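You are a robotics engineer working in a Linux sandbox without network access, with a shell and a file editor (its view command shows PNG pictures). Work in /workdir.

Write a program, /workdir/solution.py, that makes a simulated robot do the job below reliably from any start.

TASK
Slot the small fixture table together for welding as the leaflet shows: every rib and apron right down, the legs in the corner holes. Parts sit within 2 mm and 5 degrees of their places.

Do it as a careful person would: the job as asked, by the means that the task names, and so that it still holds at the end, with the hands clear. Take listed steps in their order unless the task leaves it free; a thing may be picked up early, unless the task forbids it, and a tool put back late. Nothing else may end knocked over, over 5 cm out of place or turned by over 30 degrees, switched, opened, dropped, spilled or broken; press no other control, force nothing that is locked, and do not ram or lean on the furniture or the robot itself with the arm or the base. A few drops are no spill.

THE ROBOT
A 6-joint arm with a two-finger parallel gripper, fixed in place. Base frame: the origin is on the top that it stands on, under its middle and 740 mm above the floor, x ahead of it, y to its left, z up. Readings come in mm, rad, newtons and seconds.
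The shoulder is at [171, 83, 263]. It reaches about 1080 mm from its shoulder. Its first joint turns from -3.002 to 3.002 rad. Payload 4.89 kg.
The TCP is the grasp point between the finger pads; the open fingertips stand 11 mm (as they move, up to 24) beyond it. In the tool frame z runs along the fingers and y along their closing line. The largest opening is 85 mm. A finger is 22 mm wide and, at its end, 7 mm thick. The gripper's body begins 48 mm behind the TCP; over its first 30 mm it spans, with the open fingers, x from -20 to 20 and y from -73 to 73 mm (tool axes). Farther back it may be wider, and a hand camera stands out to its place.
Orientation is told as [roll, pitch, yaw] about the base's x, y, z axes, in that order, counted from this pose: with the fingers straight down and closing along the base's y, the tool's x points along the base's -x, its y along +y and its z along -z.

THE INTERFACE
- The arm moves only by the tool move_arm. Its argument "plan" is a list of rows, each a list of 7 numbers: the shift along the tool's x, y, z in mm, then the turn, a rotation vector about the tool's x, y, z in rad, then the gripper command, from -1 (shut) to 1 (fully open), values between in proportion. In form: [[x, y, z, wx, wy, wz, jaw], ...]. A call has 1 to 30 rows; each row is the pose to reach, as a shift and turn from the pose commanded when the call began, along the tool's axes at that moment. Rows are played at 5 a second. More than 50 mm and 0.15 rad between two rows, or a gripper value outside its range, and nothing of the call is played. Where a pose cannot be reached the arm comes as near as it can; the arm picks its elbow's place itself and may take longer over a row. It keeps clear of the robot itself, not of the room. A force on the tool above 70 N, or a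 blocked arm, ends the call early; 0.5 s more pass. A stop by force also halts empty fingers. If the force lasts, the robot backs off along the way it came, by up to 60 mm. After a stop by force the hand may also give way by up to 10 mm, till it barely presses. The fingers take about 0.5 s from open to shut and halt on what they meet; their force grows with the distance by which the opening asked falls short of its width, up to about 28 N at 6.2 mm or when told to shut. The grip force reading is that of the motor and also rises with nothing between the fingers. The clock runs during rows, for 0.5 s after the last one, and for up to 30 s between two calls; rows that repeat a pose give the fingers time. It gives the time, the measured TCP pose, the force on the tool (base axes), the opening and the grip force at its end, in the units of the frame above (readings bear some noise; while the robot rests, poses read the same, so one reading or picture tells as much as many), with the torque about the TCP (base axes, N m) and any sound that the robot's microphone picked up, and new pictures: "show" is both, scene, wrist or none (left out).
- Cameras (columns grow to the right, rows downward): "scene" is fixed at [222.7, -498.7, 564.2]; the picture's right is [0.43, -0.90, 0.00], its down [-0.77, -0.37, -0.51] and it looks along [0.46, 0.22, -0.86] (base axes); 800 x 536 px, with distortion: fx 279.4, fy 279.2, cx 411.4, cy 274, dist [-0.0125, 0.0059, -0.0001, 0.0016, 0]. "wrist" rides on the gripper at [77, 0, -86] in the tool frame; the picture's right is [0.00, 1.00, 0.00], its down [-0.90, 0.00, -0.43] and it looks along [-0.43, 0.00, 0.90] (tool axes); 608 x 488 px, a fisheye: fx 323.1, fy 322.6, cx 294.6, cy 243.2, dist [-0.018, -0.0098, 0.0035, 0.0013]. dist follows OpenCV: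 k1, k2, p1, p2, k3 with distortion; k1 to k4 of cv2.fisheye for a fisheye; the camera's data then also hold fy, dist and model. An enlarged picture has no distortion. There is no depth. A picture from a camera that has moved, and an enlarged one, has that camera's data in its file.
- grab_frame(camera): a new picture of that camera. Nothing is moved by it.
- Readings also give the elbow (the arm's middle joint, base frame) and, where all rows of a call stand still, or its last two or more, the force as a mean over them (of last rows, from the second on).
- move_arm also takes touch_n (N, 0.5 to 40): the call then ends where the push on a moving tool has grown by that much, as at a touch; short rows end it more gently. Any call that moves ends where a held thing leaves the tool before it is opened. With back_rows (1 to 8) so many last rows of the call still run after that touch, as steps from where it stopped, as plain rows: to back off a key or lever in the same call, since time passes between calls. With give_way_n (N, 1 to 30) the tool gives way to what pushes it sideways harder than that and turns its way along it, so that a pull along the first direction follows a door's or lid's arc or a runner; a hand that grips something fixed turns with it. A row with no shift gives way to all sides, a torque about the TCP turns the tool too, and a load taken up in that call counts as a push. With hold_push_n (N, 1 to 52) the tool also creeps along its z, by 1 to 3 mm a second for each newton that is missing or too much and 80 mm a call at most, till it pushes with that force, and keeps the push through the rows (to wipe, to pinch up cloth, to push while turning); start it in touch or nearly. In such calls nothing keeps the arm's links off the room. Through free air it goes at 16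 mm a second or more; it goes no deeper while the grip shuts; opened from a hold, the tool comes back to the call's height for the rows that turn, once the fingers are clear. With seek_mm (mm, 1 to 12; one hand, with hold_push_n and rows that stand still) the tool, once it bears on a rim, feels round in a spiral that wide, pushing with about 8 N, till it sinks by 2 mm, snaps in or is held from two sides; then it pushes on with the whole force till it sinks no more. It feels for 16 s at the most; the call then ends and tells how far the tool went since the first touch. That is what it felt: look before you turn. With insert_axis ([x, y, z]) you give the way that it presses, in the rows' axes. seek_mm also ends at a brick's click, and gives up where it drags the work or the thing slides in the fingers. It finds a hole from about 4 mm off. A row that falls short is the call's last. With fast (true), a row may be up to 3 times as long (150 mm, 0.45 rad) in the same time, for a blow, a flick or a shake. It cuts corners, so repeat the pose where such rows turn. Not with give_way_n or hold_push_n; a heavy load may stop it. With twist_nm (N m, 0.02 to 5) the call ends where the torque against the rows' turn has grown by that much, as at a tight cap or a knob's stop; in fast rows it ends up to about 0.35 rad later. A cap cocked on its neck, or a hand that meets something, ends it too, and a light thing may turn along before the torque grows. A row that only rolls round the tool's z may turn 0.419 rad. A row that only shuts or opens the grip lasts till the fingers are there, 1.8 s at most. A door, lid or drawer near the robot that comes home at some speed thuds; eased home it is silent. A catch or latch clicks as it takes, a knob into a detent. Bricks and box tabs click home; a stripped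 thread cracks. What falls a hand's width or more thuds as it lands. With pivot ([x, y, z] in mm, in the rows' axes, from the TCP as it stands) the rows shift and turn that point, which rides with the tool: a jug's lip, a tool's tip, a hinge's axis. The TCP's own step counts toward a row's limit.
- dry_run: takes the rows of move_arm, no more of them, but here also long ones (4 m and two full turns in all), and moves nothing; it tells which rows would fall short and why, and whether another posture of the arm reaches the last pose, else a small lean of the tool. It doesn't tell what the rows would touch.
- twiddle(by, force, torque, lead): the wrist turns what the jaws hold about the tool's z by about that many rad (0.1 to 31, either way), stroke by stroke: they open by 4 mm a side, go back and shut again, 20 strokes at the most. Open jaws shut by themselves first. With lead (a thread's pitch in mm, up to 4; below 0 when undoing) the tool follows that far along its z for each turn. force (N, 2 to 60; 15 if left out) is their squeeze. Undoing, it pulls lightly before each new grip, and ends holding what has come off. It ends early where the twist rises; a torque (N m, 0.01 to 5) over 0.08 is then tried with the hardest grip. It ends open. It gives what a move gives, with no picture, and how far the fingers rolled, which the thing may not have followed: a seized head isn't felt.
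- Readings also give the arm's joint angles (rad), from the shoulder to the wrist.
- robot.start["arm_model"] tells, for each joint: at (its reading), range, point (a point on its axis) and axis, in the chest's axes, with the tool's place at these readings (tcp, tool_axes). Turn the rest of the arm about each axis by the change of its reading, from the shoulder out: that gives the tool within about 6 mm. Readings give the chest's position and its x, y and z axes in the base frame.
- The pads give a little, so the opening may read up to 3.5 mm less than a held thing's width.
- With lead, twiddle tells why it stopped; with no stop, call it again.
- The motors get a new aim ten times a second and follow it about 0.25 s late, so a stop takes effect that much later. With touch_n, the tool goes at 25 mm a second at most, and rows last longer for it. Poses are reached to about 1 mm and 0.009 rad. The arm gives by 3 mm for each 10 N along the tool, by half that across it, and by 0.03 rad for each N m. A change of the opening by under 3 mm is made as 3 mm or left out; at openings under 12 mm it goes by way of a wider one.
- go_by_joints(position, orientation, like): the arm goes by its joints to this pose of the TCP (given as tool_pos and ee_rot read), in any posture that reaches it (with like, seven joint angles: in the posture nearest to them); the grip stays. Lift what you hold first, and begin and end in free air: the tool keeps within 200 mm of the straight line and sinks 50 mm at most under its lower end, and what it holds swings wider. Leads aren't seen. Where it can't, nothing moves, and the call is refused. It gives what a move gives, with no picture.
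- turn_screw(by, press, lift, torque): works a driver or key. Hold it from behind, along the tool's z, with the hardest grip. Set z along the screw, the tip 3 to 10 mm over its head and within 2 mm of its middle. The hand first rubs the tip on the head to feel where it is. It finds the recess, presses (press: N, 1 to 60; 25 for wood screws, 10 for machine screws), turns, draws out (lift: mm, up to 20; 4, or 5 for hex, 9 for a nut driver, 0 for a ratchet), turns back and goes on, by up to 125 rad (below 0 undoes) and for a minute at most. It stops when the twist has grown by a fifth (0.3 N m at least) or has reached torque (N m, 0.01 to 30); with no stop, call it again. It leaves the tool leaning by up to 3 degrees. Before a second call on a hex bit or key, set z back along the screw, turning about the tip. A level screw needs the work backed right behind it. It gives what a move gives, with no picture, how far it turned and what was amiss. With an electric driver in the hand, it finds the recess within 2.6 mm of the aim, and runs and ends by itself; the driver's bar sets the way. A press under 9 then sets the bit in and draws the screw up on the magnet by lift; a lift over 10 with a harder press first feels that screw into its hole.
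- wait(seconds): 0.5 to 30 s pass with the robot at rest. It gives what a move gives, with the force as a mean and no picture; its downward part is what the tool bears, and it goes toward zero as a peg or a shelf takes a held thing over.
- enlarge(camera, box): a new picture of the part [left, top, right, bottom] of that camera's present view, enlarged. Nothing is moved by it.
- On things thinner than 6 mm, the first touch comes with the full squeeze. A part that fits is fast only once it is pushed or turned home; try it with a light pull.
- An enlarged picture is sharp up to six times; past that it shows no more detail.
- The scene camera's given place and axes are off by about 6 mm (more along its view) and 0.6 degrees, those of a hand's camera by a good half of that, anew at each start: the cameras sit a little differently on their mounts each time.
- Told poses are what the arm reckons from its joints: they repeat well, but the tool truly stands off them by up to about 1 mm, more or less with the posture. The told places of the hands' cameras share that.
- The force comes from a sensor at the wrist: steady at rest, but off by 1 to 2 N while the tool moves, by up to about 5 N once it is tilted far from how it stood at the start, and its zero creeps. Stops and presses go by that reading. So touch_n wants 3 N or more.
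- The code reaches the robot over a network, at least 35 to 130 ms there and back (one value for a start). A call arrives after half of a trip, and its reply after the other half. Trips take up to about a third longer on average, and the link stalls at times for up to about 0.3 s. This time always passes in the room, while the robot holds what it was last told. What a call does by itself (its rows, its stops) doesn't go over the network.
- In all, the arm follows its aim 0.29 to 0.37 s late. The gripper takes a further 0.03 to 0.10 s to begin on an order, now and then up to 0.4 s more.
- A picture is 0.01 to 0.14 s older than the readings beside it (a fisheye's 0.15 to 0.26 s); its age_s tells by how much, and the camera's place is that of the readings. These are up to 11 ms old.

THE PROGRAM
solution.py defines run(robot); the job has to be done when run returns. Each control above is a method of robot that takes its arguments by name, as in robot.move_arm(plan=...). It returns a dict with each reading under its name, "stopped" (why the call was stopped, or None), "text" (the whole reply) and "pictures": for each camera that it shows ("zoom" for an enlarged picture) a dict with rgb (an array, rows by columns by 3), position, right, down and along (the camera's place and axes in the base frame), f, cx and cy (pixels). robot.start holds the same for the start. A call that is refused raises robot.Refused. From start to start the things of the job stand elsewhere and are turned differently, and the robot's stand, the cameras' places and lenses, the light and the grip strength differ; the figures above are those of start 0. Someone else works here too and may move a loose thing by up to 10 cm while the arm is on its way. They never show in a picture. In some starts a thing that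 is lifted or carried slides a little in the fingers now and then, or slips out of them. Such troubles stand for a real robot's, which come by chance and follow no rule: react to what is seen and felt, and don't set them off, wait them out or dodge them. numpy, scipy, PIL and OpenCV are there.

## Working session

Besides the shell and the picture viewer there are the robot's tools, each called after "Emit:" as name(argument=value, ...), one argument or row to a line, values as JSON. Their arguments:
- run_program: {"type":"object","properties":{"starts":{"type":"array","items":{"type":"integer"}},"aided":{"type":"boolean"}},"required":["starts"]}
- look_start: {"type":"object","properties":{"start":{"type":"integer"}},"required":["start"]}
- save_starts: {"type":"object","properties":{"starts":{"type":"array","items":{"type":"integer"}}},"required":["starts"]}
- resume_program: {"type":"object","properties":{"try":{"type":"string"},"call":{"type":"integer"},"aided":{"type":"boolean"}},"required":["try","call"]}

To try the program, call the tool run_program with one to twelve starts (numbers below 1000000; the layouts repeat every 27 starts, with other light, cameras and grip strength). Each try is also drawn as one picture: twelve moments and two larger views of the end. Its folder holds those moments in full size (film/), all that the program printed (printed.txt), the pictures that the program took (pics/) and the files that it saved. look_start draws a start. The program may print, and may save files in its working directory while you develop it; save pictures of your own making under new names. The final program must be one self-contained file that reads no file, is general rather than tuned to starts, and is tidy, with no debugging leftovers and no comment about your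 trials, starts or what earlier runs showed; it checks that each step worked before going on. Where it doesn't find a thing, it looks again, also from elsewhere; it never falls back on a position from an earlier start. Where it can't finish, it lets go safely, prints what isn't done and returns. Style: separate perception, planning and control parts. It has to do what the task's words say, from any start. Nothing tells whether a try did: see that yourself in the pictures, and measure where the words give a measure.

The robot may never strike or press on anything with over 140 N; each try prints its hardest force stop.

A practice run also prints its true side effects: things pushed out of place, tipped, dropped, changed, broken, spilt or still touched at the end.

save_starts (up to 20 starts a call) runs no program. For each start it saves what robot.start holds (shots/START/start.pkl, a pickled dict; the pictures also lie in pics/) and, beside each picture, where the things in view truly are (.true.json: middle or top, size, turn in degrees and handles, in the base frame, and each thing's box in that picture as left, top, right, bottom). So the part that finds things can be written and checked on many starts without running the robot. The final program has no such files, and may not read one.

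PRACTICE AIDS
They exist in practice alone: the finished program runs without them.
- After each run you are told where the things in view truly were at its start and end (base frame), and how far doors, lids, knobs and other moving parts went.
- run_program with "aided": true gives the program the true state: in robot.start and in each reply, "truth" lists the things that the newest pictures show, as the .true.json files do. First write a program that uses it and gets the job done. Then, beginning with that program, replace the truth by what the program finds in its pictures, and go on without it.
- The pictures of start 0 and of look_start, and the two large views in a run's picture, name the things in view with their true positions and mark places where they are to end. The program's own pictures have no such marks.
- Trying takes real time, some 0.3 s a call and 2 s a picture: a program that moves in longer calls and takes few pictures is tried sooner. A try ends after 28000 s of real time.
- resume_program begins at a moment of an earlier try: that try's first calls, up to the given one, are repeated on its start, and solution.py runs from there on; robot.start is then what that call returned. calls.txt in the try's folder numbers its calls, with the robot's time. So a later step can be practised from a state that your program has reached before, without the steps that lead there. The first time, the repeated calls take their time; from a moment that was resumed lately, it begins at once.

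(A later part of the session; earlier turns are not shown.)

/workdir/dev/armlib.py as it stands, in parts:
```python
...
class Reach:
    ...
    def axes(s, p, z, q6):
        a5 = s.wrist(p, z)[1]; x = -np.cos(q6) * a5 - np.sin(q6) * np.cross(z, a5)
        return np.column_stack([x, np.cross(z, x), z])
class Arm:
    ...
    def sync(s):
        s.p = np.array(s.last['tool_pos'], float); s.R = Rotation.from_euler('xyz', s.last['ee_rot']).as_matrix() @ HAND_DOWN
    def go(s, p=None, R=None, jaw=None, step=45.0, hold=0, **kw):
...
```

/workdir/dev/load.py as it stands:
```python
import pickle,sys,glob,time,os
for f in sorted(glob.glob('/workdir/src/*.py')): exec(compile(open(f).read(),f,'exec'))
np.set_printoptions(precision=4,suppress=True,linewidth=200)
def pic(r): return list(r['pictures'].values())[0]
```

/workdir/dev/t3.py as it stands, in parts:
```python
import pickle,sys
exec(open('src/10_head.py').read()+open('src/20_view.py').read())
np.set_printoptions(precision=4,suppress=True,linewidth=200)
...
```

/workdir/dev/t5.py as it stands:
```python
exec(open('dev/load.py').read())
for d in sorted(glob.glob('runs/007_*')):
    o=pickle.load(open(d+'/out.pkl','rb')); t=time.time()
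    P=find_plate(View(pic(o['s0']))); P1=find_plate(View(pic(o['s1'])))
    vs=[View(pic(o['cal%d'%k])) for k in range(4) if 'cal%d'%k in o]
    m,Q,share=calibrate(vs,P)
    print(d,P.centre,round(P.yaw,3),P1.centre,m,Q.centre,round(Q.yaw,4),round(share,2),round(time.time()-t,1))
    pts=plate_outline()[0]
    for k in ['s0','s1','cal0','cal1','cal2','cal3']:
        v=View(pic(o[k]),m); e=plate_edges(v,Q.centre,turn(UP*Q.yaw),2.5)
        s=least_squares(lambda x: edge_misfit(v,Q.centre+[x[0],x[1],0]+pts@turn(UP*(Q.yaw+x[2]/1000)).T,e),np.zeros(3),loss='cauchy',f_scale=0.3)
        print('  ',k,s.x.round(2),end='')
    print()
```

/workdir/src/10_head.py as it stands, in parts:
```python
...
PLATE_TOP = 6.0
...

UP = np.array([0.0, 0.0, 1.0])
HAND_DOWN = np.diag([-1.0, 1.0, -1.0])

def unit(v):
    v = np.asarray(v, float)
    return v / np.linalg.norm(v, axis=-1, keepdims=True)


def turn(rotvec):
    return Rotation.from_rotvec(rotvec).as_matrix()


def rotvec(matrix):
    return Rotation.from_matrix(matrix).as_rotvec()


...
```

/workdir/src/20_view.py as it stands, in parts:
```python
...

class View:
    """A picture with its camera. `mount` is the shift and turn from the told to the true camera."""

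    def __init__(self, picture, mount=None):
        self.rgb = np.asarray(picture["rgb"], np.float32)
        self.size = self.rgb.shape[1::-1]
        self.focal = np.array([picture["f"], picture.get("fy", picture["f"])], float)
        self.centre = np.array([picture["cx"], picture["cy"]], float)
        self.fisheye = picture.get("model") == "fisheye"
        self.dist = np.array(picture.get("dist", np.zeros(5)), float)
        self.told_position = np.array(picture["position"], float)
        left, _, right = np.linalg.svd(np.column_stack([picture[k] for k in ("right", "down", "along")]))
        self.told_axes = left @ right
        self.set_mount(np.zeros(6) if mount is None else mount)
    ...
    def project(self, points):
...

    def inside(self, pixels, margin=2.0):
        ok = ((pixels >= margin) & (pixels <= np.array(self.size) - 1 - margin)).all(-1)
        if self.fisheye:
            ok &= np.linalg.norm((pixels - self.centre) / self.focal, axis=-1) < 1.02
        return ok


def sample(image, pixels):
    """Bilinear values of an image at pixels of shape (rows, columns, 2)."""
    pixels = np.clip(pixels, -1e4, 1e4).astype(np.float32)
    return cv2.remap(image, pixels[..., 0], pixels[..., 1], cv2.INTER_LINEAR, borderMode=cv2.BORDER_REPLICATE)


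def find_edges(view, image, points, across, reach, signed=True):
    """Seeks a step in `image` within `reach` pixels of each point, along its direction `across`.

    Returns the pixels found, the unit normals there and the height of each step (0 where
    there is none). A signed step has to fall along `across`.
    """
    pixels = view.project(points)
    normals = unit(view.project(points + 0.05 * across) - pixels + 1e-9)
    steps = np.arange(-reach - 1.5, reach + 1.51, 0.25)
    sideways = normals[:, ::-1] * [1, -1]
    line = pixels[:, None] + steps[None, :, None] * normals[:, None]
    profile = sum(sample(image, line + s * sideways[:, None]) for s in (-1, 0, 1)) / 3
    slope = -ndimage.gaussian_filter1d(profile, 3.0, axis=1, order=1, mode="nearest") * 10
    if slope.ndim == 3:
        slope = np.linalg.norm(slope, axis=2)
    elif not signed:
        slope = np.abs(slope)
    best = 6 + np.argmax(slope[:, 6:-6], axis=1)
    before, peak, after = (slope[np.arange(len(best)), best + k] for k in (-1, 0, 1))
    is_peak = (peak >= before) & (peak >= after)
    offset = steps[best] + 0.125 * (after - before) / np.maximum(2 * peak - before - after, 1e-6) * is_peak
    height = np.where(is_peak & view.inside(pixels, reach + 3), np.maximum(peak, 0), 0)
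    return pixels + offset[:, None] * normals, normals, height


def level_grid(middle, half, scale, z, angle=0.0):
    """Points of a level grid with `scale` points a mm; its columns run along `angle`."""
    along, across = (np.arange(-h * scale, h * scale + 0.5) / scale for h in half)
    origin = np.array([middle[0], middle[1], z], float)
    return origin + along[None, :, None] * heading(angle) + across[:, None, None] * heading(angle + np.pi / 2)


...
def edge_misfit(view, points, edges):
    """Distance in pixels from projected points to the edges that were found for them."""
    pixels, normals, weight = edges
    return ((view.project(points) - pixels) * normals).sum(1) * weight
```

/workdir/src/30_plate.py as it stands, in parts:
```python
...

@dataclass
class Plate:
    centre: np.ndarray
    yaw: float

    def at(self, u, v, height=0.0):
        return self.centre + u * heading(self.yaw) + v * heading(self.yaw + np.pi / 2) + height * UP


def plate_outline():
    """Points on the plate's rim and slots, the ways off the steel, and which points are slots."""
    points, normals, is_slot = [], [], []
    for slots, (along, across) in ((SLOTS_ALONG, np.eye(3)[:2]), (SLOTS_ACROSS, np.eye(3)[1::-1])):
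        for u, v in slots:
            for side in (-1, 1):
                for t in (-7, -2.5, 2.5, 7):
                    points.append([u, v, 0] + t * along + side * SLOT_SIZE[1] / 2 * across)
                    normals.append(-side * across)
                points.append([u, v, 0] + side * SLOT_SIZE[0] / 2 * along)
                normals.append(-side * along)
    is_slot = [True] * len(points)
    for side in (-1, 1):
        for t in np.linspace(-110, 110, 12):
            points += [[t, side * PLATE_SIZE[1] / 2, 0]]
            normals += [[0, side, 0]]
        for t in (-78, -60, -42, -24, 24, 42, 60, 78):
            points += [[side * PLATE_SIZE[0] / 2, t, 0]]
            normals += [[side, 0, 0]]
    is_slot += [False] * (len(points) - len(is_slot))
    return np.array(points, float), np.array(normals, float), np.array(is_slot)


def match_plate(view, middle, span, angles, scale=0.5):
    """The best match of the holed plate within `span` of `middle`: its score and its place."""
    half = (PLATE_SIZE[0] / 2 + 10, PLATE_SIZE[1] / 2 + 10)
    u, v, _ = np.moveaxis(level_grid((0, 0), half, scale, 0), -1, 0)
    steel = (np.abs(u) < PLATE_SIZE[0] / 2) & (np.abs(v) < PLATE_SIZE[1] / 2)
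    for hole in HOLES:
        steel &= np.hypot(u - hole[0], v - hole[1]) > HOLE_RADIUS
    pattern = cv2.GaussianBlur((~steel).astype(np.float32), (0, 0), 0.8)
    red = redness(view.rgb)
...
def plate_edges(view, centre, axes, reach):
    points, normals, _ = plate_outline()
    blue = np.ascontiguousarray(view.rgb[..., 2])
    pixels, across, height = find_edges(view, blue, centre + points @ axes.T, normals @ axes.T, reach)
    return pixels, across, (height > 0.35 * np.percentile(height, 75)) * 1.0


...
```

View /workdir/dev/a.png

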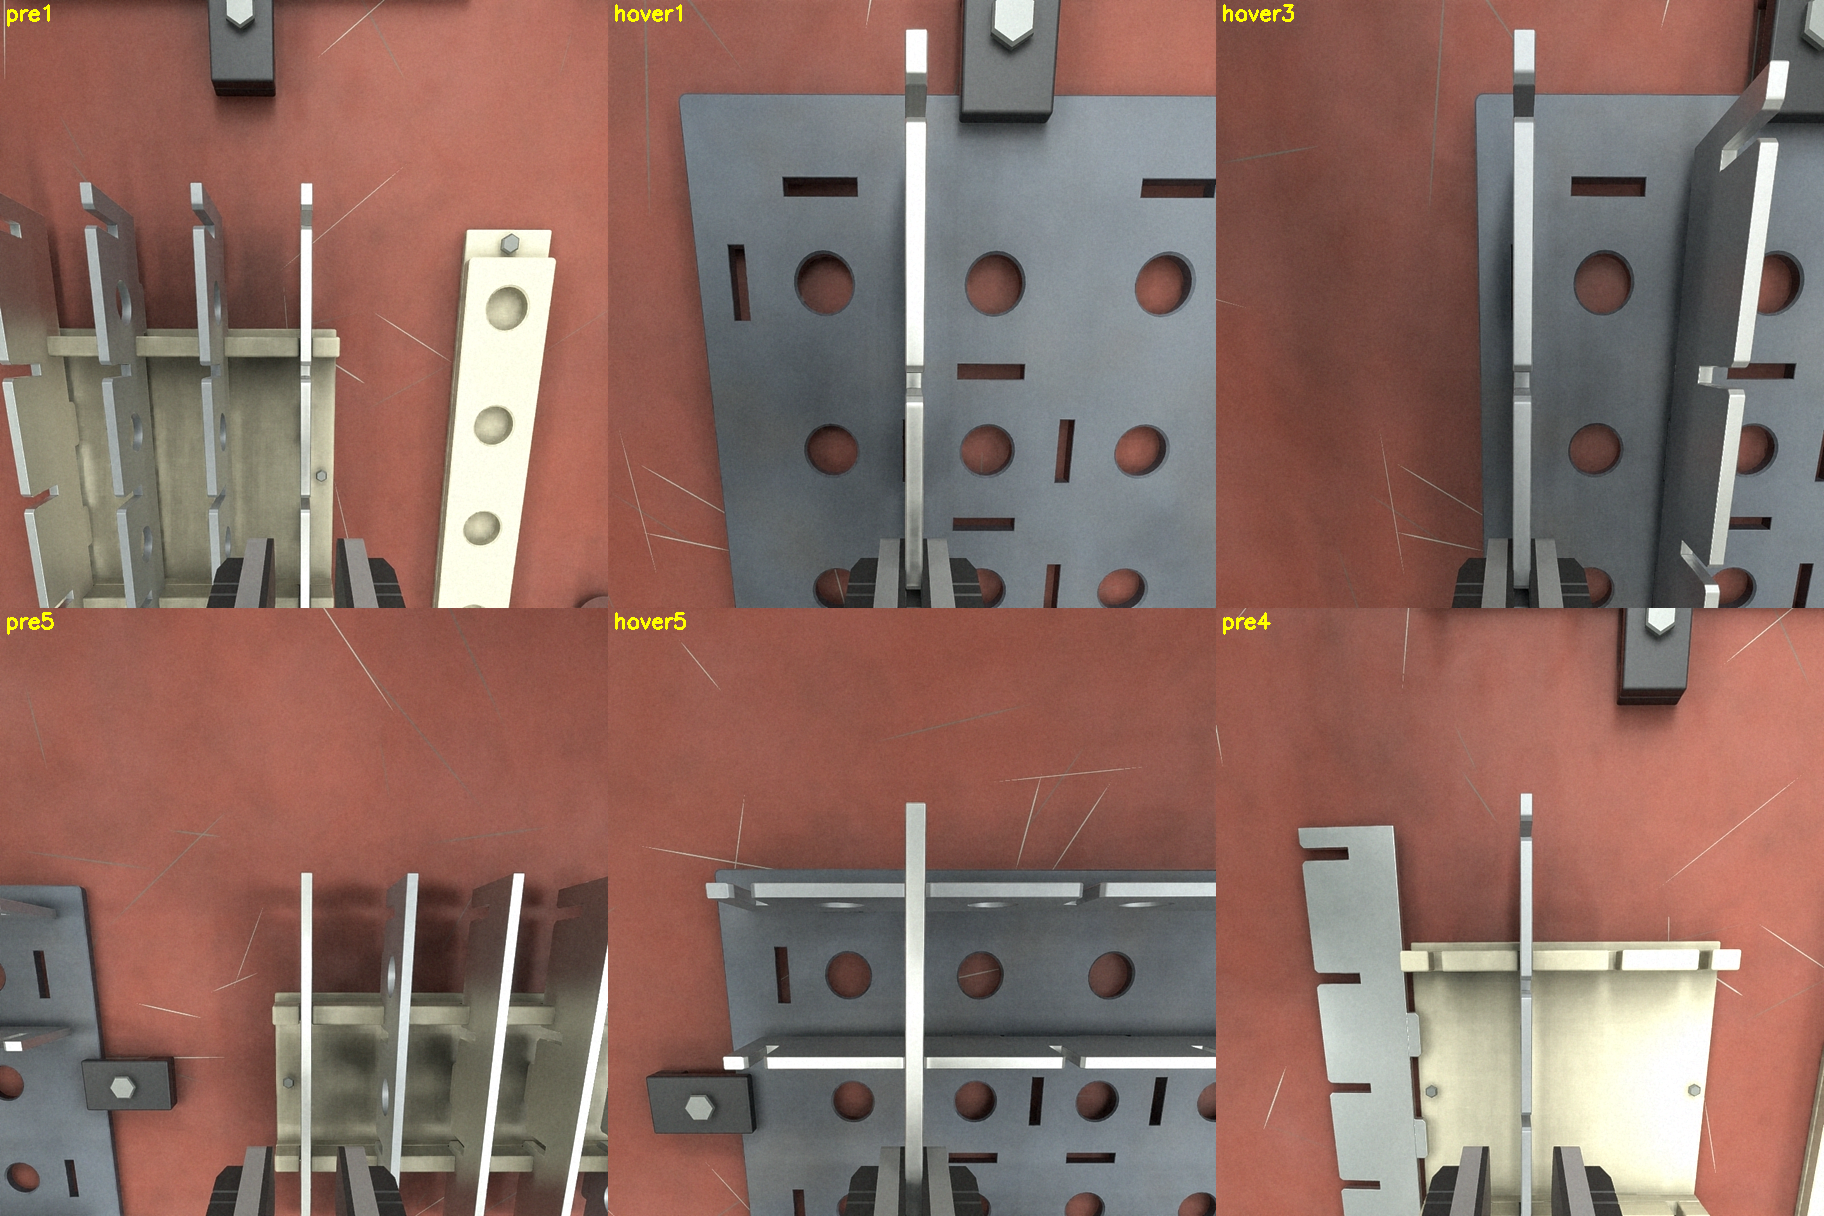

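```bash
cd /workdir; cat > dev/t7.py <<'EOF'
exec(open('dev/load.py').read())
o=pickle.load(open('runs/008_start7/out.pkl','rb')); m=o['mount']
def ortho(v,origin,ex,ey,hx,hy,sc):
    a=np.arange(-hx*sc,hx*sc+1)/sc; b=np.arange(-hy*sc,hy*sc+1)/sc
    G=np.array(origin,float)+a[None,:,None]*np.array(ex,float)+b[:,None,None]*np.array(ey,float)
    im=sample(v.rgb,v.project(G))[...,::-1].astype(np.uint8).copy()
    for t in range(-hx//10*10,hx+1,10): cv2.line(im,((t+hx)*sc,0),((t+hx)*sc,14 if t%50==0 else 6),(0,255,255),1)
    for t in range(-hy//10*10,hy+1,10): cv2.line(im,(0,(t+hy)*sc),(14 if t==0 else 6,(t+hy)*sc),(0,255,255),1)
    return im
rows=[]
v=View(pic(o['pre4']),m); rows.append(ortho(v,[212,-760,4],[0,1,0],[1,0,0],120,30,6))
o2=pickle.load(open('runs/005_start12/out.pkl','rb')); m2=np.array([-1.2,0.27,2.2,0.001,0,0.002])
v=View(pic(o2['cross2z']),m2); rows.append(ortho(v,[330,-136,25],[1,0,0],[0,0,-1],120,30,6))
v=View(pic(o2['crossz']),m2); rows.append(ortho(v,[330,-284,25],[1,0,0],[0,0,-1],120,30,6))
v=View(pic(o2['longz']),m2); rows.append(ortho(v,[356,-810,25],[0,1,0],[0,0,-1],120,30,6))
cv2.imwrite('dev/a.png',np.vstack(rows))
EOF
python3 dev/t7.py
```

```text
(no output)
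```

View /workdir/dev/a.png

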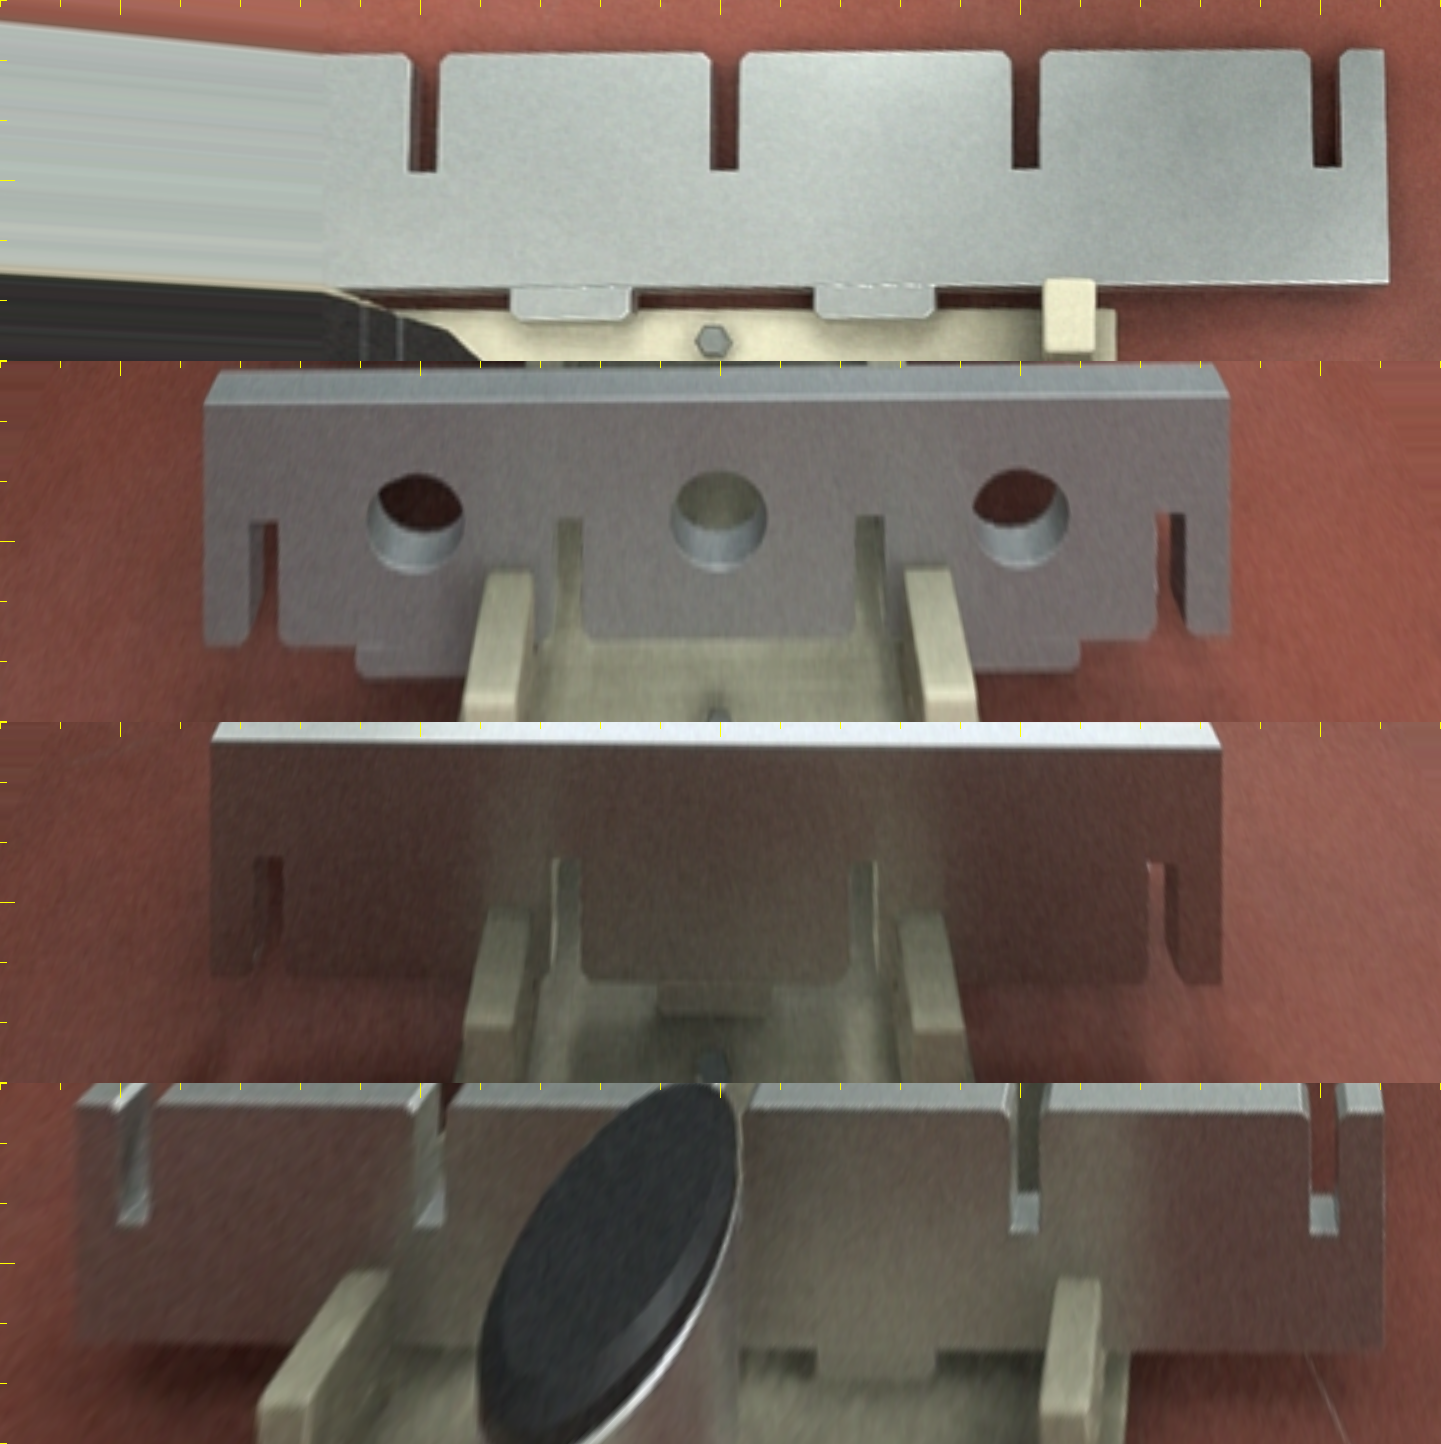

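```bash
cd /workdir; python3 - <<'EOF'
s=open('src/10_head.py').read()
s=s.replace('''UP = np.array([0.0, 0.0, 1.0])
''','''# Ribs and aprons, in their own frame: x along them, z up, the origin in the top edge's middle.
THICKNESS = 4.0
BODY_HEIGHT = 40.0
TAB_HEIGHT = 5.5
NOTCH_DEPTH = 20.0
RACK_PITCH = 36.0
RACKED_TOP = 50.0
SEATED_TOP = PLATE_TOP + BODY_HEIGHT


@dataclass(frozen=True)
class Kind:
    name: str
    length: float
    lengthwise: bool  # runs along the plate and has its notches at the top
    notches: tuple
    tabs: tuple
    holes: tuple
    places: tuple  # (u, v) of its middle on the plate


LONG_RIB = Kind("long rib", 220, True, (-100, -50, 0, 50, 100), (-25, 25), (), ((0, -25), (0, 25)))
LONG_APRON = Kind("long apron", 220, True, (-100, -50, 0, 50, 100), (-75, 75), (-75, -25, 25, 75),
                  ((0, -75), (0, 75)))
CROSS_RIB = Kind("cross rib", 170, False, (-75, -25, 25, 75), (0,), (), ((0, 0), (-50, 0), (50, 0)))
END_APRON = Kind("end apron", 170, False, (-75, -25, 25, 75), (-50, 50), (-50, 0, 50), ((-100, 0), (100, 0)))
LEAFLET_ORDER = (LONG_RIB, LONG_APRON, CROSS_RIB, END_APRON)

UP = np.array([0.0, 0.0, 1.0])
''')
s+='''@dataclass
class Pose:
    """A place and axes; both may carry leading dimensions for many poses at once."""
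    position: np.ndarray
    axes: np.ndarray

    def __matmul__(self, other):
        return Pose(self.position + (self.axes @ other.position[..., None])[..., 0], self.axes @ other.axes)

    def __getitem__(self, index):
        return Pose(self.position[index], self.axes[index])

    def inverse(self):
        return Pose(-self.position @ self.axes, self.axes.T)

    def carry(self, points):
        """Points of this frame in the outer frame."""
        return self.position[..., None, :] + self.swing(points)

    def swing(self, directions):
        return np.asarray(directions, float) @ np.swapaxes(self.axes, -1, -2)

    def shifted(self, shift):
        return Pose(self.position + shift, self.axes)

    def nudged(self, change):
        """Shifted along and turned about its own axes by rows of (x, y, z, wx, wy, wz)."""
        change = np.asarray(change, float)
        return self @ Pose(change[..., :3], turn(change[..., 3:]))


def combinations(*ranges):
    return np.stack(np.meshgrid(*ranges, indexing="ij"), -1).reshape(-1, len(ranges)).astype(float)


def span(half, step):
    """Values from -half to half."""
    return np.arange(-round(half / step), round(half / step) + 1) * step


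'''
open('src/10_head.py','w').write(s)

s=open('src/20_view.py').read()
a=s.index('def find_edges'); b=s.index('def level_grid')
s=s[:a]+'''def image_normals(view, points, tangents):
    """The pixels of points on edges, and the unit normals of these edges in the picture."""
    pixels = view.project(points)
    along = unit(view.project(points + 0.05 * tangents) - pixels + 1e-9)
    return pixels, along[..., ::-1] * [-1, 1]


def find_edges(view, image, points, tangents, reach):
    """Seeks a step in `image` within `reach` pixels across each edge point.

    Returns the pixels found, the normals there and the height of each step (0 where there is
    none). In a one-channel image the side to the tangent's left has to be the brighter one.
    """
    pixels, normals = image_normals(view, points, tangents)
    steps = np.arange(-reach - 1.5, reach + 1.51, 0.25)
    line = pixels[:, None] + steps[None, :, None] * normals[:, None]
    sideways = normals[:, None, ::-1] * [1, -1]
    profile = sum(sample(image, line + s * sideways) for s in (-1, 0, 1)) / 3
    slope = -ndimage.gaussian_filter1d(profile, 3.0, axis=1, order=1, mode="nearest") * 10
    if slope.ndim == 3:
        slope = np.sqrt((slope ** 2).mean(2))
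    is_peak = (slope[:, 6:-6] >= slope[:, 5:-7]) & (slope[:, 6:-6] >= slope[:, 7:-5])
    nearness = 1 / (1 + (steps[6:-6] / reach) ** 2)
    best = 6 + np.argmax(slope[:, 6:-6] * is_peak * nearness, axis=1)
    before, peak, after = (slope[np.arange(len(best)), best + k] for k in (-1, 0, 1))
    found = (peak >= before) & (peak >= after) & view.clear(pixels, reach + 3)
    offset = steps[best] + 0.125 * (after - before) / np.maximum(2 * peak - before - after, 1e-6) * found
    return pixels + offset[:, None] * normals, normals, np.maximum(peak, 0) * found


def edge_support(view, points, tangents, blur):
    """How well the picture bears out each edge point (0 to 1), and whether it can show it at all."""
    pixels, normals = image_normals(view, points, tangents)
    xx, xy, yy = np.moveaxis(sample(view.gradient_products(blur), pixels), -1, 0)
    nx, ny = normals[..., 0], normals[..., 1]
    across = xx * nx * nx + 2 * xy * nx * ny + yy * ny * ny
    excess = np.sqrt(np.maximum(across - 4 * (xx + yy - across), 0))
    seen = view.clear(pixels)
    return excess / (excess + EDGE_CONTRAST) * seen, seen


'''+s[b:]
s=s.replace('''class View:
    """A picture with its camera. `mount` is the shift and turn from the told to the true camera."""

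    def __init__(self, picture, mount=None):
        self.rgb = np.asarray(picture["rgb"], np.float32)
''','''EDGE_CONTRAST = 20.0  # grey levels of an edge that counts by half


class View:
    """A picture with its camera. `mount` is the shift and turn from the told to the true camera."""

    def __init__(self, picture, mount=None):
        self.rgb = np.asarray(picture["rgb"], np.float32)
        self.hidden = np.zeros(self.rgb.shape[:2], bool)
        self._products = {}
''')
a=s.index('    def inside(self'); b=s.index('def sample')
s=s[:a]+'''    def clear(self, pixels, margin=2.0):
        """Whether these pixels lie within the picture and beside the hand."""
        kept = np.clip(pixels, margin, np.array(self.size) - 1 - margin)
        column, row = np.moveaxis((kept + 0.5).astype(int), -1, 0)
        return (kept == pixels).all(-1) & ~self.hidden[row, column]

    def gradient_products(self, blur):
        """Products of the blurred picture's slopes, scaled to the squared height of a step."""
        if blur not in self._products:
            soft = cv2.GaussianBlur(self.rgb, (0, 0), blur)
            dx, dy = (cv2.Sobel(soft, cv2.CV_32F, *order) * (np.hypot(blur, 0.9) * 2.5 / 8)
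                      for order in ((1, 0), (0, 1)))
            self._products[blur] = np.dstack([(a * b).mean(-1) for a, b in ((dx, dx), (dx, dy), (dy, dy))]
                                             ).astype(np.float32)
        return self._products[blur]


'''+s[b:]
s=s.replace('''    """Bilinear values of an image at pixels of shape (rows, columns, 2)."""
    pixels = np.clip(pixels, -1e4, 1e4).astype(np.float32)
    return cv2.remap(image, pixels[..., 0], pixels[..., 1], cv2.INTER_LINEAR, borderMode=cv2.BORDER_REPLICATE)
''','''    """Bilinear values of an image at these pixels."""
    rows = np.clip(pixels, -1e4, 1e4).astype(np.float32).reshape(-1, *pixels.shape[-2:])
    values = cv2.remap(image, rows, None, cv2.INTER_LINEAR, borderMode=cv2.BORDER_REPLICATE)
    return values.reshape(pixels.shape[:-1] + image.shape[2:])
''')
open('src/20_view.py','w').write(s)
s=open('src/30_plate.py').read()
s=s.replace("find_edges(view, blue, centre + points @ axes.T, normals @ axes.T, reach)","find_edges(view, blue, centre + points @ axes.T, np.cross(UP, normals) @ axes.T, reach)")
open('src/30_plate.py','w').write(s)
EOF
cat > src/40_part.py <<'EOF'
# ======================================================================================
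# Perception: ribs and aprons
# ======================================================================================

@dataclass
class Part:
    kind: Kind
    pose: Pose


def part_outline(kind, step):
    """Points along a part's outline in its middle plane, their outward normals, and a mark
    on those of the top, the bottom and the ends."""
    half, rows = kind.length / 2, []

    def line(start, end, normal, outer, least=1):
        count = max(least, round(np.hypot(*np.subtract(end, start)) / step))
        for t in (np.arange(count) + 0.5) / count:
            x, z = np.add(start, t * np.subtract(end, start))
            rows.append([x, 0, z, normal[0], 0, normal[1], outer])

    def broken_line(z, normal, gaps):
        stops = [-half, *sorted(x + side * width for x, width in gaps for side in (-1, 1)), half]
        for start, end in zip(stops[::2], stops[1::2]):
            line((start, z), (end, z), normal, True)

    notches = [(x, 4.0) for x in kind.notches]
    broken_line(0, (0, 1), notches if kind.lengthwise else [])
    broken_line(-BODY_HEIGHT, (0, -1), [(x, 10.5) for x in kind.tabs] + ([] if kind.lengthwise else notches))
    mouth = -2.0 if kind.lengthwise else 2.0 - BODY_HEIGHT
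    for side in (-1, 1):
        line((side * half, 0), (side * half, -BODY_HEIGHT), (side, 0), True, 3)
        for x in kind.notches:
            line((x + side * 2.4, mouth), (x + side * 2.4, -NOTCH_DEPTH), (-side, 0), False)
    for x in kind.tabs:
        line((x - 8, -BODY_HEIGHT - TAB_HEIGHT), (x + 8, -BODY_HEIGHT - TAB_HEIGHT), (0, -1), False)
    for x in kind.holes:
        for angle in np.arange(0.4, 2 * np.pi, np.pi / 4):
            rows.append([x + 8 * np.cos(angle), 0, 8 * np.sin(angle) - BODY_HEIGHT / 2,
                         -np.cos(angle), 0, -np.sin(angle), False])
    rows = np.array(rows)
    return rows[:, :3], rows[:, 3:6], rows[:, 6] > 0


def top_face_edges(kind, step):
    """Points and tangents round the narrow top face of a part."""
    points, normals, _ = part_outline(kind, step)
    top = points[(normals[:, 2] == 1) & (points[:, 2] == 0)]
    ends = [(x, y, 0) for x in (-kind.length / 2, kind.length / 2) for y in (-1, -0.5, 0, 0.5, 1)]
    if kind.lengthwise:
        ends += [(x + side * 3.5, y, 0) for x in kind.notches for side in (-1, 1) for y in (-0.7, 0.7)]
    sides = np.concatenate([top + [0, side * THICKNESS / 2, 0] for side in (-1, 1)])
    return np.concatenate([sides, ends]), np.array([[1.0, 0, 0]] * len(sides) + [[0, 1.0, 0]] * len(ends))


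def part_edges(kind, camera, step):
    """Points and tangents of the edges that show from `camera`, all in the part's frame."""
    if abs(camera[1]) < 0.15 * np.linalg.norm(camera) and camera[2] > 0:
        return top_face_edges(kind, step)
    points, normals, outer = part_outline(kind, step)
    face = np.array([0, np.sign(camera[1]) * THICKNESS / 2, 0])
    wall_shows = outer & ((unit(camera - points) * normals).sum(1) > 0.25)
    tangents = np.cross([0, 1.0, 0], normals)
    return np.concatenate([points + face, points[wall_shows] - face]), np.concatenate([tangents, tangents[wall_shows]])


def camera_in(pose, view):
    return (view.position - pose.position) @ pose.axes


def part_support(views, kind, pose, changes, blur, step=8.0):
    """Mean edge support for a part at each of the changed poses."""
    total, count, most = np.zeros(len(changes)), np.zeros(len(changes)), 0
    for view in views:
        points, tangents = part_edges(kind, camera_in(pose, view), step)
        most += len(points)
        for first in range(0, len(changes), 2000):
            batch = slice(first, first + 2000)
            poses = pose.nudged(changes[batch])
            support, seen = edge_support(view, poses.carry(points), poses.swing(tangents), blur)
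            total[batch] += support.sum(1)
            count[batch] += seen.sum(1)
    return total / np.maximum(count, 0.3 * most)


def best_change(views, kind, pose, blur, *ranges):
    changes = combinations(*ranges)
    return pose.nudged(changes[np.argmax(part_support(views, kind, pose, changes, blur))])


def fit_edges(views, edges_of, pose, doubt, reaches):
    """Fits a pose to the pictures; `doubt` is its standard deviation beforehand, in its own axes.

    `edges_of(pose, view)` gives the model's points and tangents. Returns the pose and the share
    of visible edge points that were found within a pixel.
    """
    doubt = np.asarray(doubt, float)
    change = np.zeros(6)
    for reach in reaches:
        now, matches = pose.nudged(change * doubt), []
        for view in views:
            points, tangents = edges_of(now, view)
            pixels, normals, height = find_edges(view, view.rgb, now.carry(points), now.swing(tangents), reach)
            seen = view.clear(view.project(now.carry(points)), reach + 3)
            matches.append((view, points, (pixels, normals, np.clip(height / EDGE_CONTRAST - 0.3, 0, 1)), seen))

        def misfit(x):
            moved = pose.nudged(x * doubt)
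            return np.concatenate([edge_misfit(view, moved.carry(points), found) for view, points, found, _ in matches])

        def softened(x, scale=max(0.5, reach / 4)):
            error = misfit(x) / scale
            return np.concatenate([np.sign(error) * np.sqrt(np.log1p(error ** 2)), x])

        change = least_squares(softened, change, diff_step=1e-3, max_nfev=20).x
    weight = np.concatenate([found[2] for _, _, found, _ in matches])
    visible = sum(seen.sum() for *_, seen in matches)
    return pose.nudged(change * doubt), np.sum(np.abs(misfit(change)) < weight) / max(visible, 10)


def fit_part(views, kind, pose, doubt, reaches=(4, 2, 2)):
    return fit_edges(views, lambda now, view: part_edges(kind, camera_in(now, view), 3.0), pose, doubt, reaches)


def fit_held_part(view, kind, pose):
    """The pose of a part that is held edge-on below the camera, near `pose`, and how well it fits."""
    pose = best_change([view], kind, pose, 1.0, [0], span(3, 0.15), span(6, 6), [0], [0], span(0.02, 0.002))
    pose = best_change([view], kind, pose, 1.5, span(16, 0.5), [0], span(12, 3), [0], span(0.24, 0.02), [0])
    return fit_part([view], kind, pose, (5, 2, 5, 1e-4, 0.08, 0.02))


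EOF
python3 dev/t5.py | head -2
cat > dev/t8.py <<'EOF'
exec(open('dev/load.py').read())
o=pickle.load(open('runs/008_start7/out.pkl','rb')); m=o['mount']
K=[None,LONG_RIB,LONG_RIB,LONG_APRON,LONG_APRON,CROSS_RIB,CROSS_RIB,CROSS_RIB,END_APRON,END_APRON]
def tool(r): return Pose(np.array(r['tool_pos']),Rotation.from_euler('xyz',r['ee_rot']).as_matrix()@HAND_DOWN)
for n in range(1,10):
    k=K[n]; r=o['hover%d'%n]; v=View(pic(r),m); T=tool(r['reading']); v.hidden[530:]=True
    yaw=r['reading']['ee_rot'][2]
    P=Pose(T.position+24*T.axes[:,2]+19*UP,turn(UP*yaw)); t=time.time()
    Q,s=fit_held_part(v,k,P); d=P.inverse()@Q
    tr=[t for t in r['truth'] if t['name']==k.name]; tr=min(tr,key=lambda t:np.linalg.norm(np.array(t['centre'])-T.position))
    print(n,k.name,d.position.round(2),rotvec(d.axes).round(4),round(s,2),Q.position.round(1),tr['centre'],tr['foot_top_z'],round(time.time()-t,1))
for n in range(1,10):
    k=K[n]; r=o['pre%d'%n]; v=View(pic(r),m); T=tool(r['reading']); v.hidden[530:]=True
    yaw=r['reading']['ee_rot'][2]
    P=Pose(T.position+24*T.axes[:,2],turn(UP*yaw)); P.position[2]=50
    Q=best_change([v],k,P,1.0,span(6,0.5),span(6,0.4),[0],[0],[0],span(0.02,0.005))
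    Q,s=fit_part([v],k,Q,(3,3,0.3,1e-4,0.003,0.02))
    print(n,k.name,Q.position.round(2),rotvec(Q.axes).round(4),round(s,2))
EOF
python3 dev/t8.py
```

```text
runs/007_start1 [ 328.6703 -400.7374    6.    ] 1.571 [ 329.7827 -402.4366    6.    ] [-1.7139  1.2257 -0.8554  0.0024  0.0092 -0.0066] [ 330.1053 -398.449     6.    ] 1.5711 0.93 0.8
   s0 [-0.6  -0.31 -0.08]   s1 [-0.73 -0.56  0.09]   cal0 [-0.09  0.06  0.31]   cal1 [0.   0.   0.24]   cal2 [ 0.01  0.13 -0.48]   cal3 [ 0.02 -0.11 -0.04]
1 long rib [-0.31  1.37 -7.36] [-0.0001  0.0536  0.0032] 0.68 [ 307.3 -450.6   48.8] [306.0, -451.0, 33.0] [11.0, 56.0] 0.4
2 long rib [  5.93  -0.25 -17.69] [ 0.0006  0.079  -0.0109] 0.28 [ 355.5 -456.8   38.2] [305.0, -450.0, 23.0] [1.0, 46.0] 0.3
3 long apron [ 0.05  1.4  -6.89] [-0.0001  0.0524  0.005 ] 0.82 [ 257.  -451.2   49.4] [256.0, -451.0, 33.0] [11.0, 56.0] 0.3
4 long apron [ 2.62  0.95 -7.05] [0.     0.0728 0.0049] 0.83 [ 407.  -452.8   49.2] [406.0, -452.0, 35.0] [11.0, 58.0] 0.3
5 cross rib [-1.69 -0.57 -7.75] [ 0.     -0.0304  0.0019] 1.0 [ 329.1 -501.6   84. ] [331.0, -501.0, 69.0] [46.0, 92.0] 0.2
6 cross rib [ -0.91  -0.28 -14.43] [-0.0002  0.0284  0.004 ] 1.0 [ 330.1 -451.3   76.7] [332.0, -451.0, 66.0] [43.0, 89.0] 0.3
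7 cross rib [-2.11 -0.69 -6.85] [ 0.0001 -0.0462  0.0013] 1.0 [ 329.8 -401.1   84.3] [332.0, -400.0, 68.0] [46.0, 91.0] 0.2
8 end apron [-2.36 -0.05 -6.57] [ 0.     -0.0391  0.0028] 1.0 [ 329.1 -551.5   85. ] [331.0, -551.0, 68.0] [46.0, 91.0] 0.2
9 end apron [16.38  3.29  9.98] [-0.0006  0.1618  0.012 ] 0.4 [ 347.5 -347.1  100.9] [330.0, -550.0, 23.0] [1.0, 46.0] 0.2
1 long rib [ 355.24 -760.79   49.69] [-0.0012 -0.0012 -1.5648] 0.79
2 long rib [ 247.41 -760.75   49.9 ] [-0.0004 -0.0004 -1.5663] 0.77
3 long apron [ 319.53 -760.67   49.9 ] [-0.0005 -0.0005 -1.5644] 0.9
4 long apron [ 283.33 -760.9    49.66] [-0.0013 -0.0013 -1.5641] 0.89
5 cross rib [ 330.96 -232.68   49.83] [ 0.     -0.0007  0.0018] 1.0
6 cross rib [ 331.21 -160.58   49.83] [ 0.     -0.0007  0.0035] 1.0
7 cross rib [ 330.95 -124.56   49.83] [ 0.     -0.0007  0.0023] 1.0
8 end apron [ 330.91 -196.27   49.86] [-0.     -0.0006  0.0073] 0.78
9 end apron [330.87 -88.59  49.87] [-0.     -0.0006 -0.0026] 0.83
```

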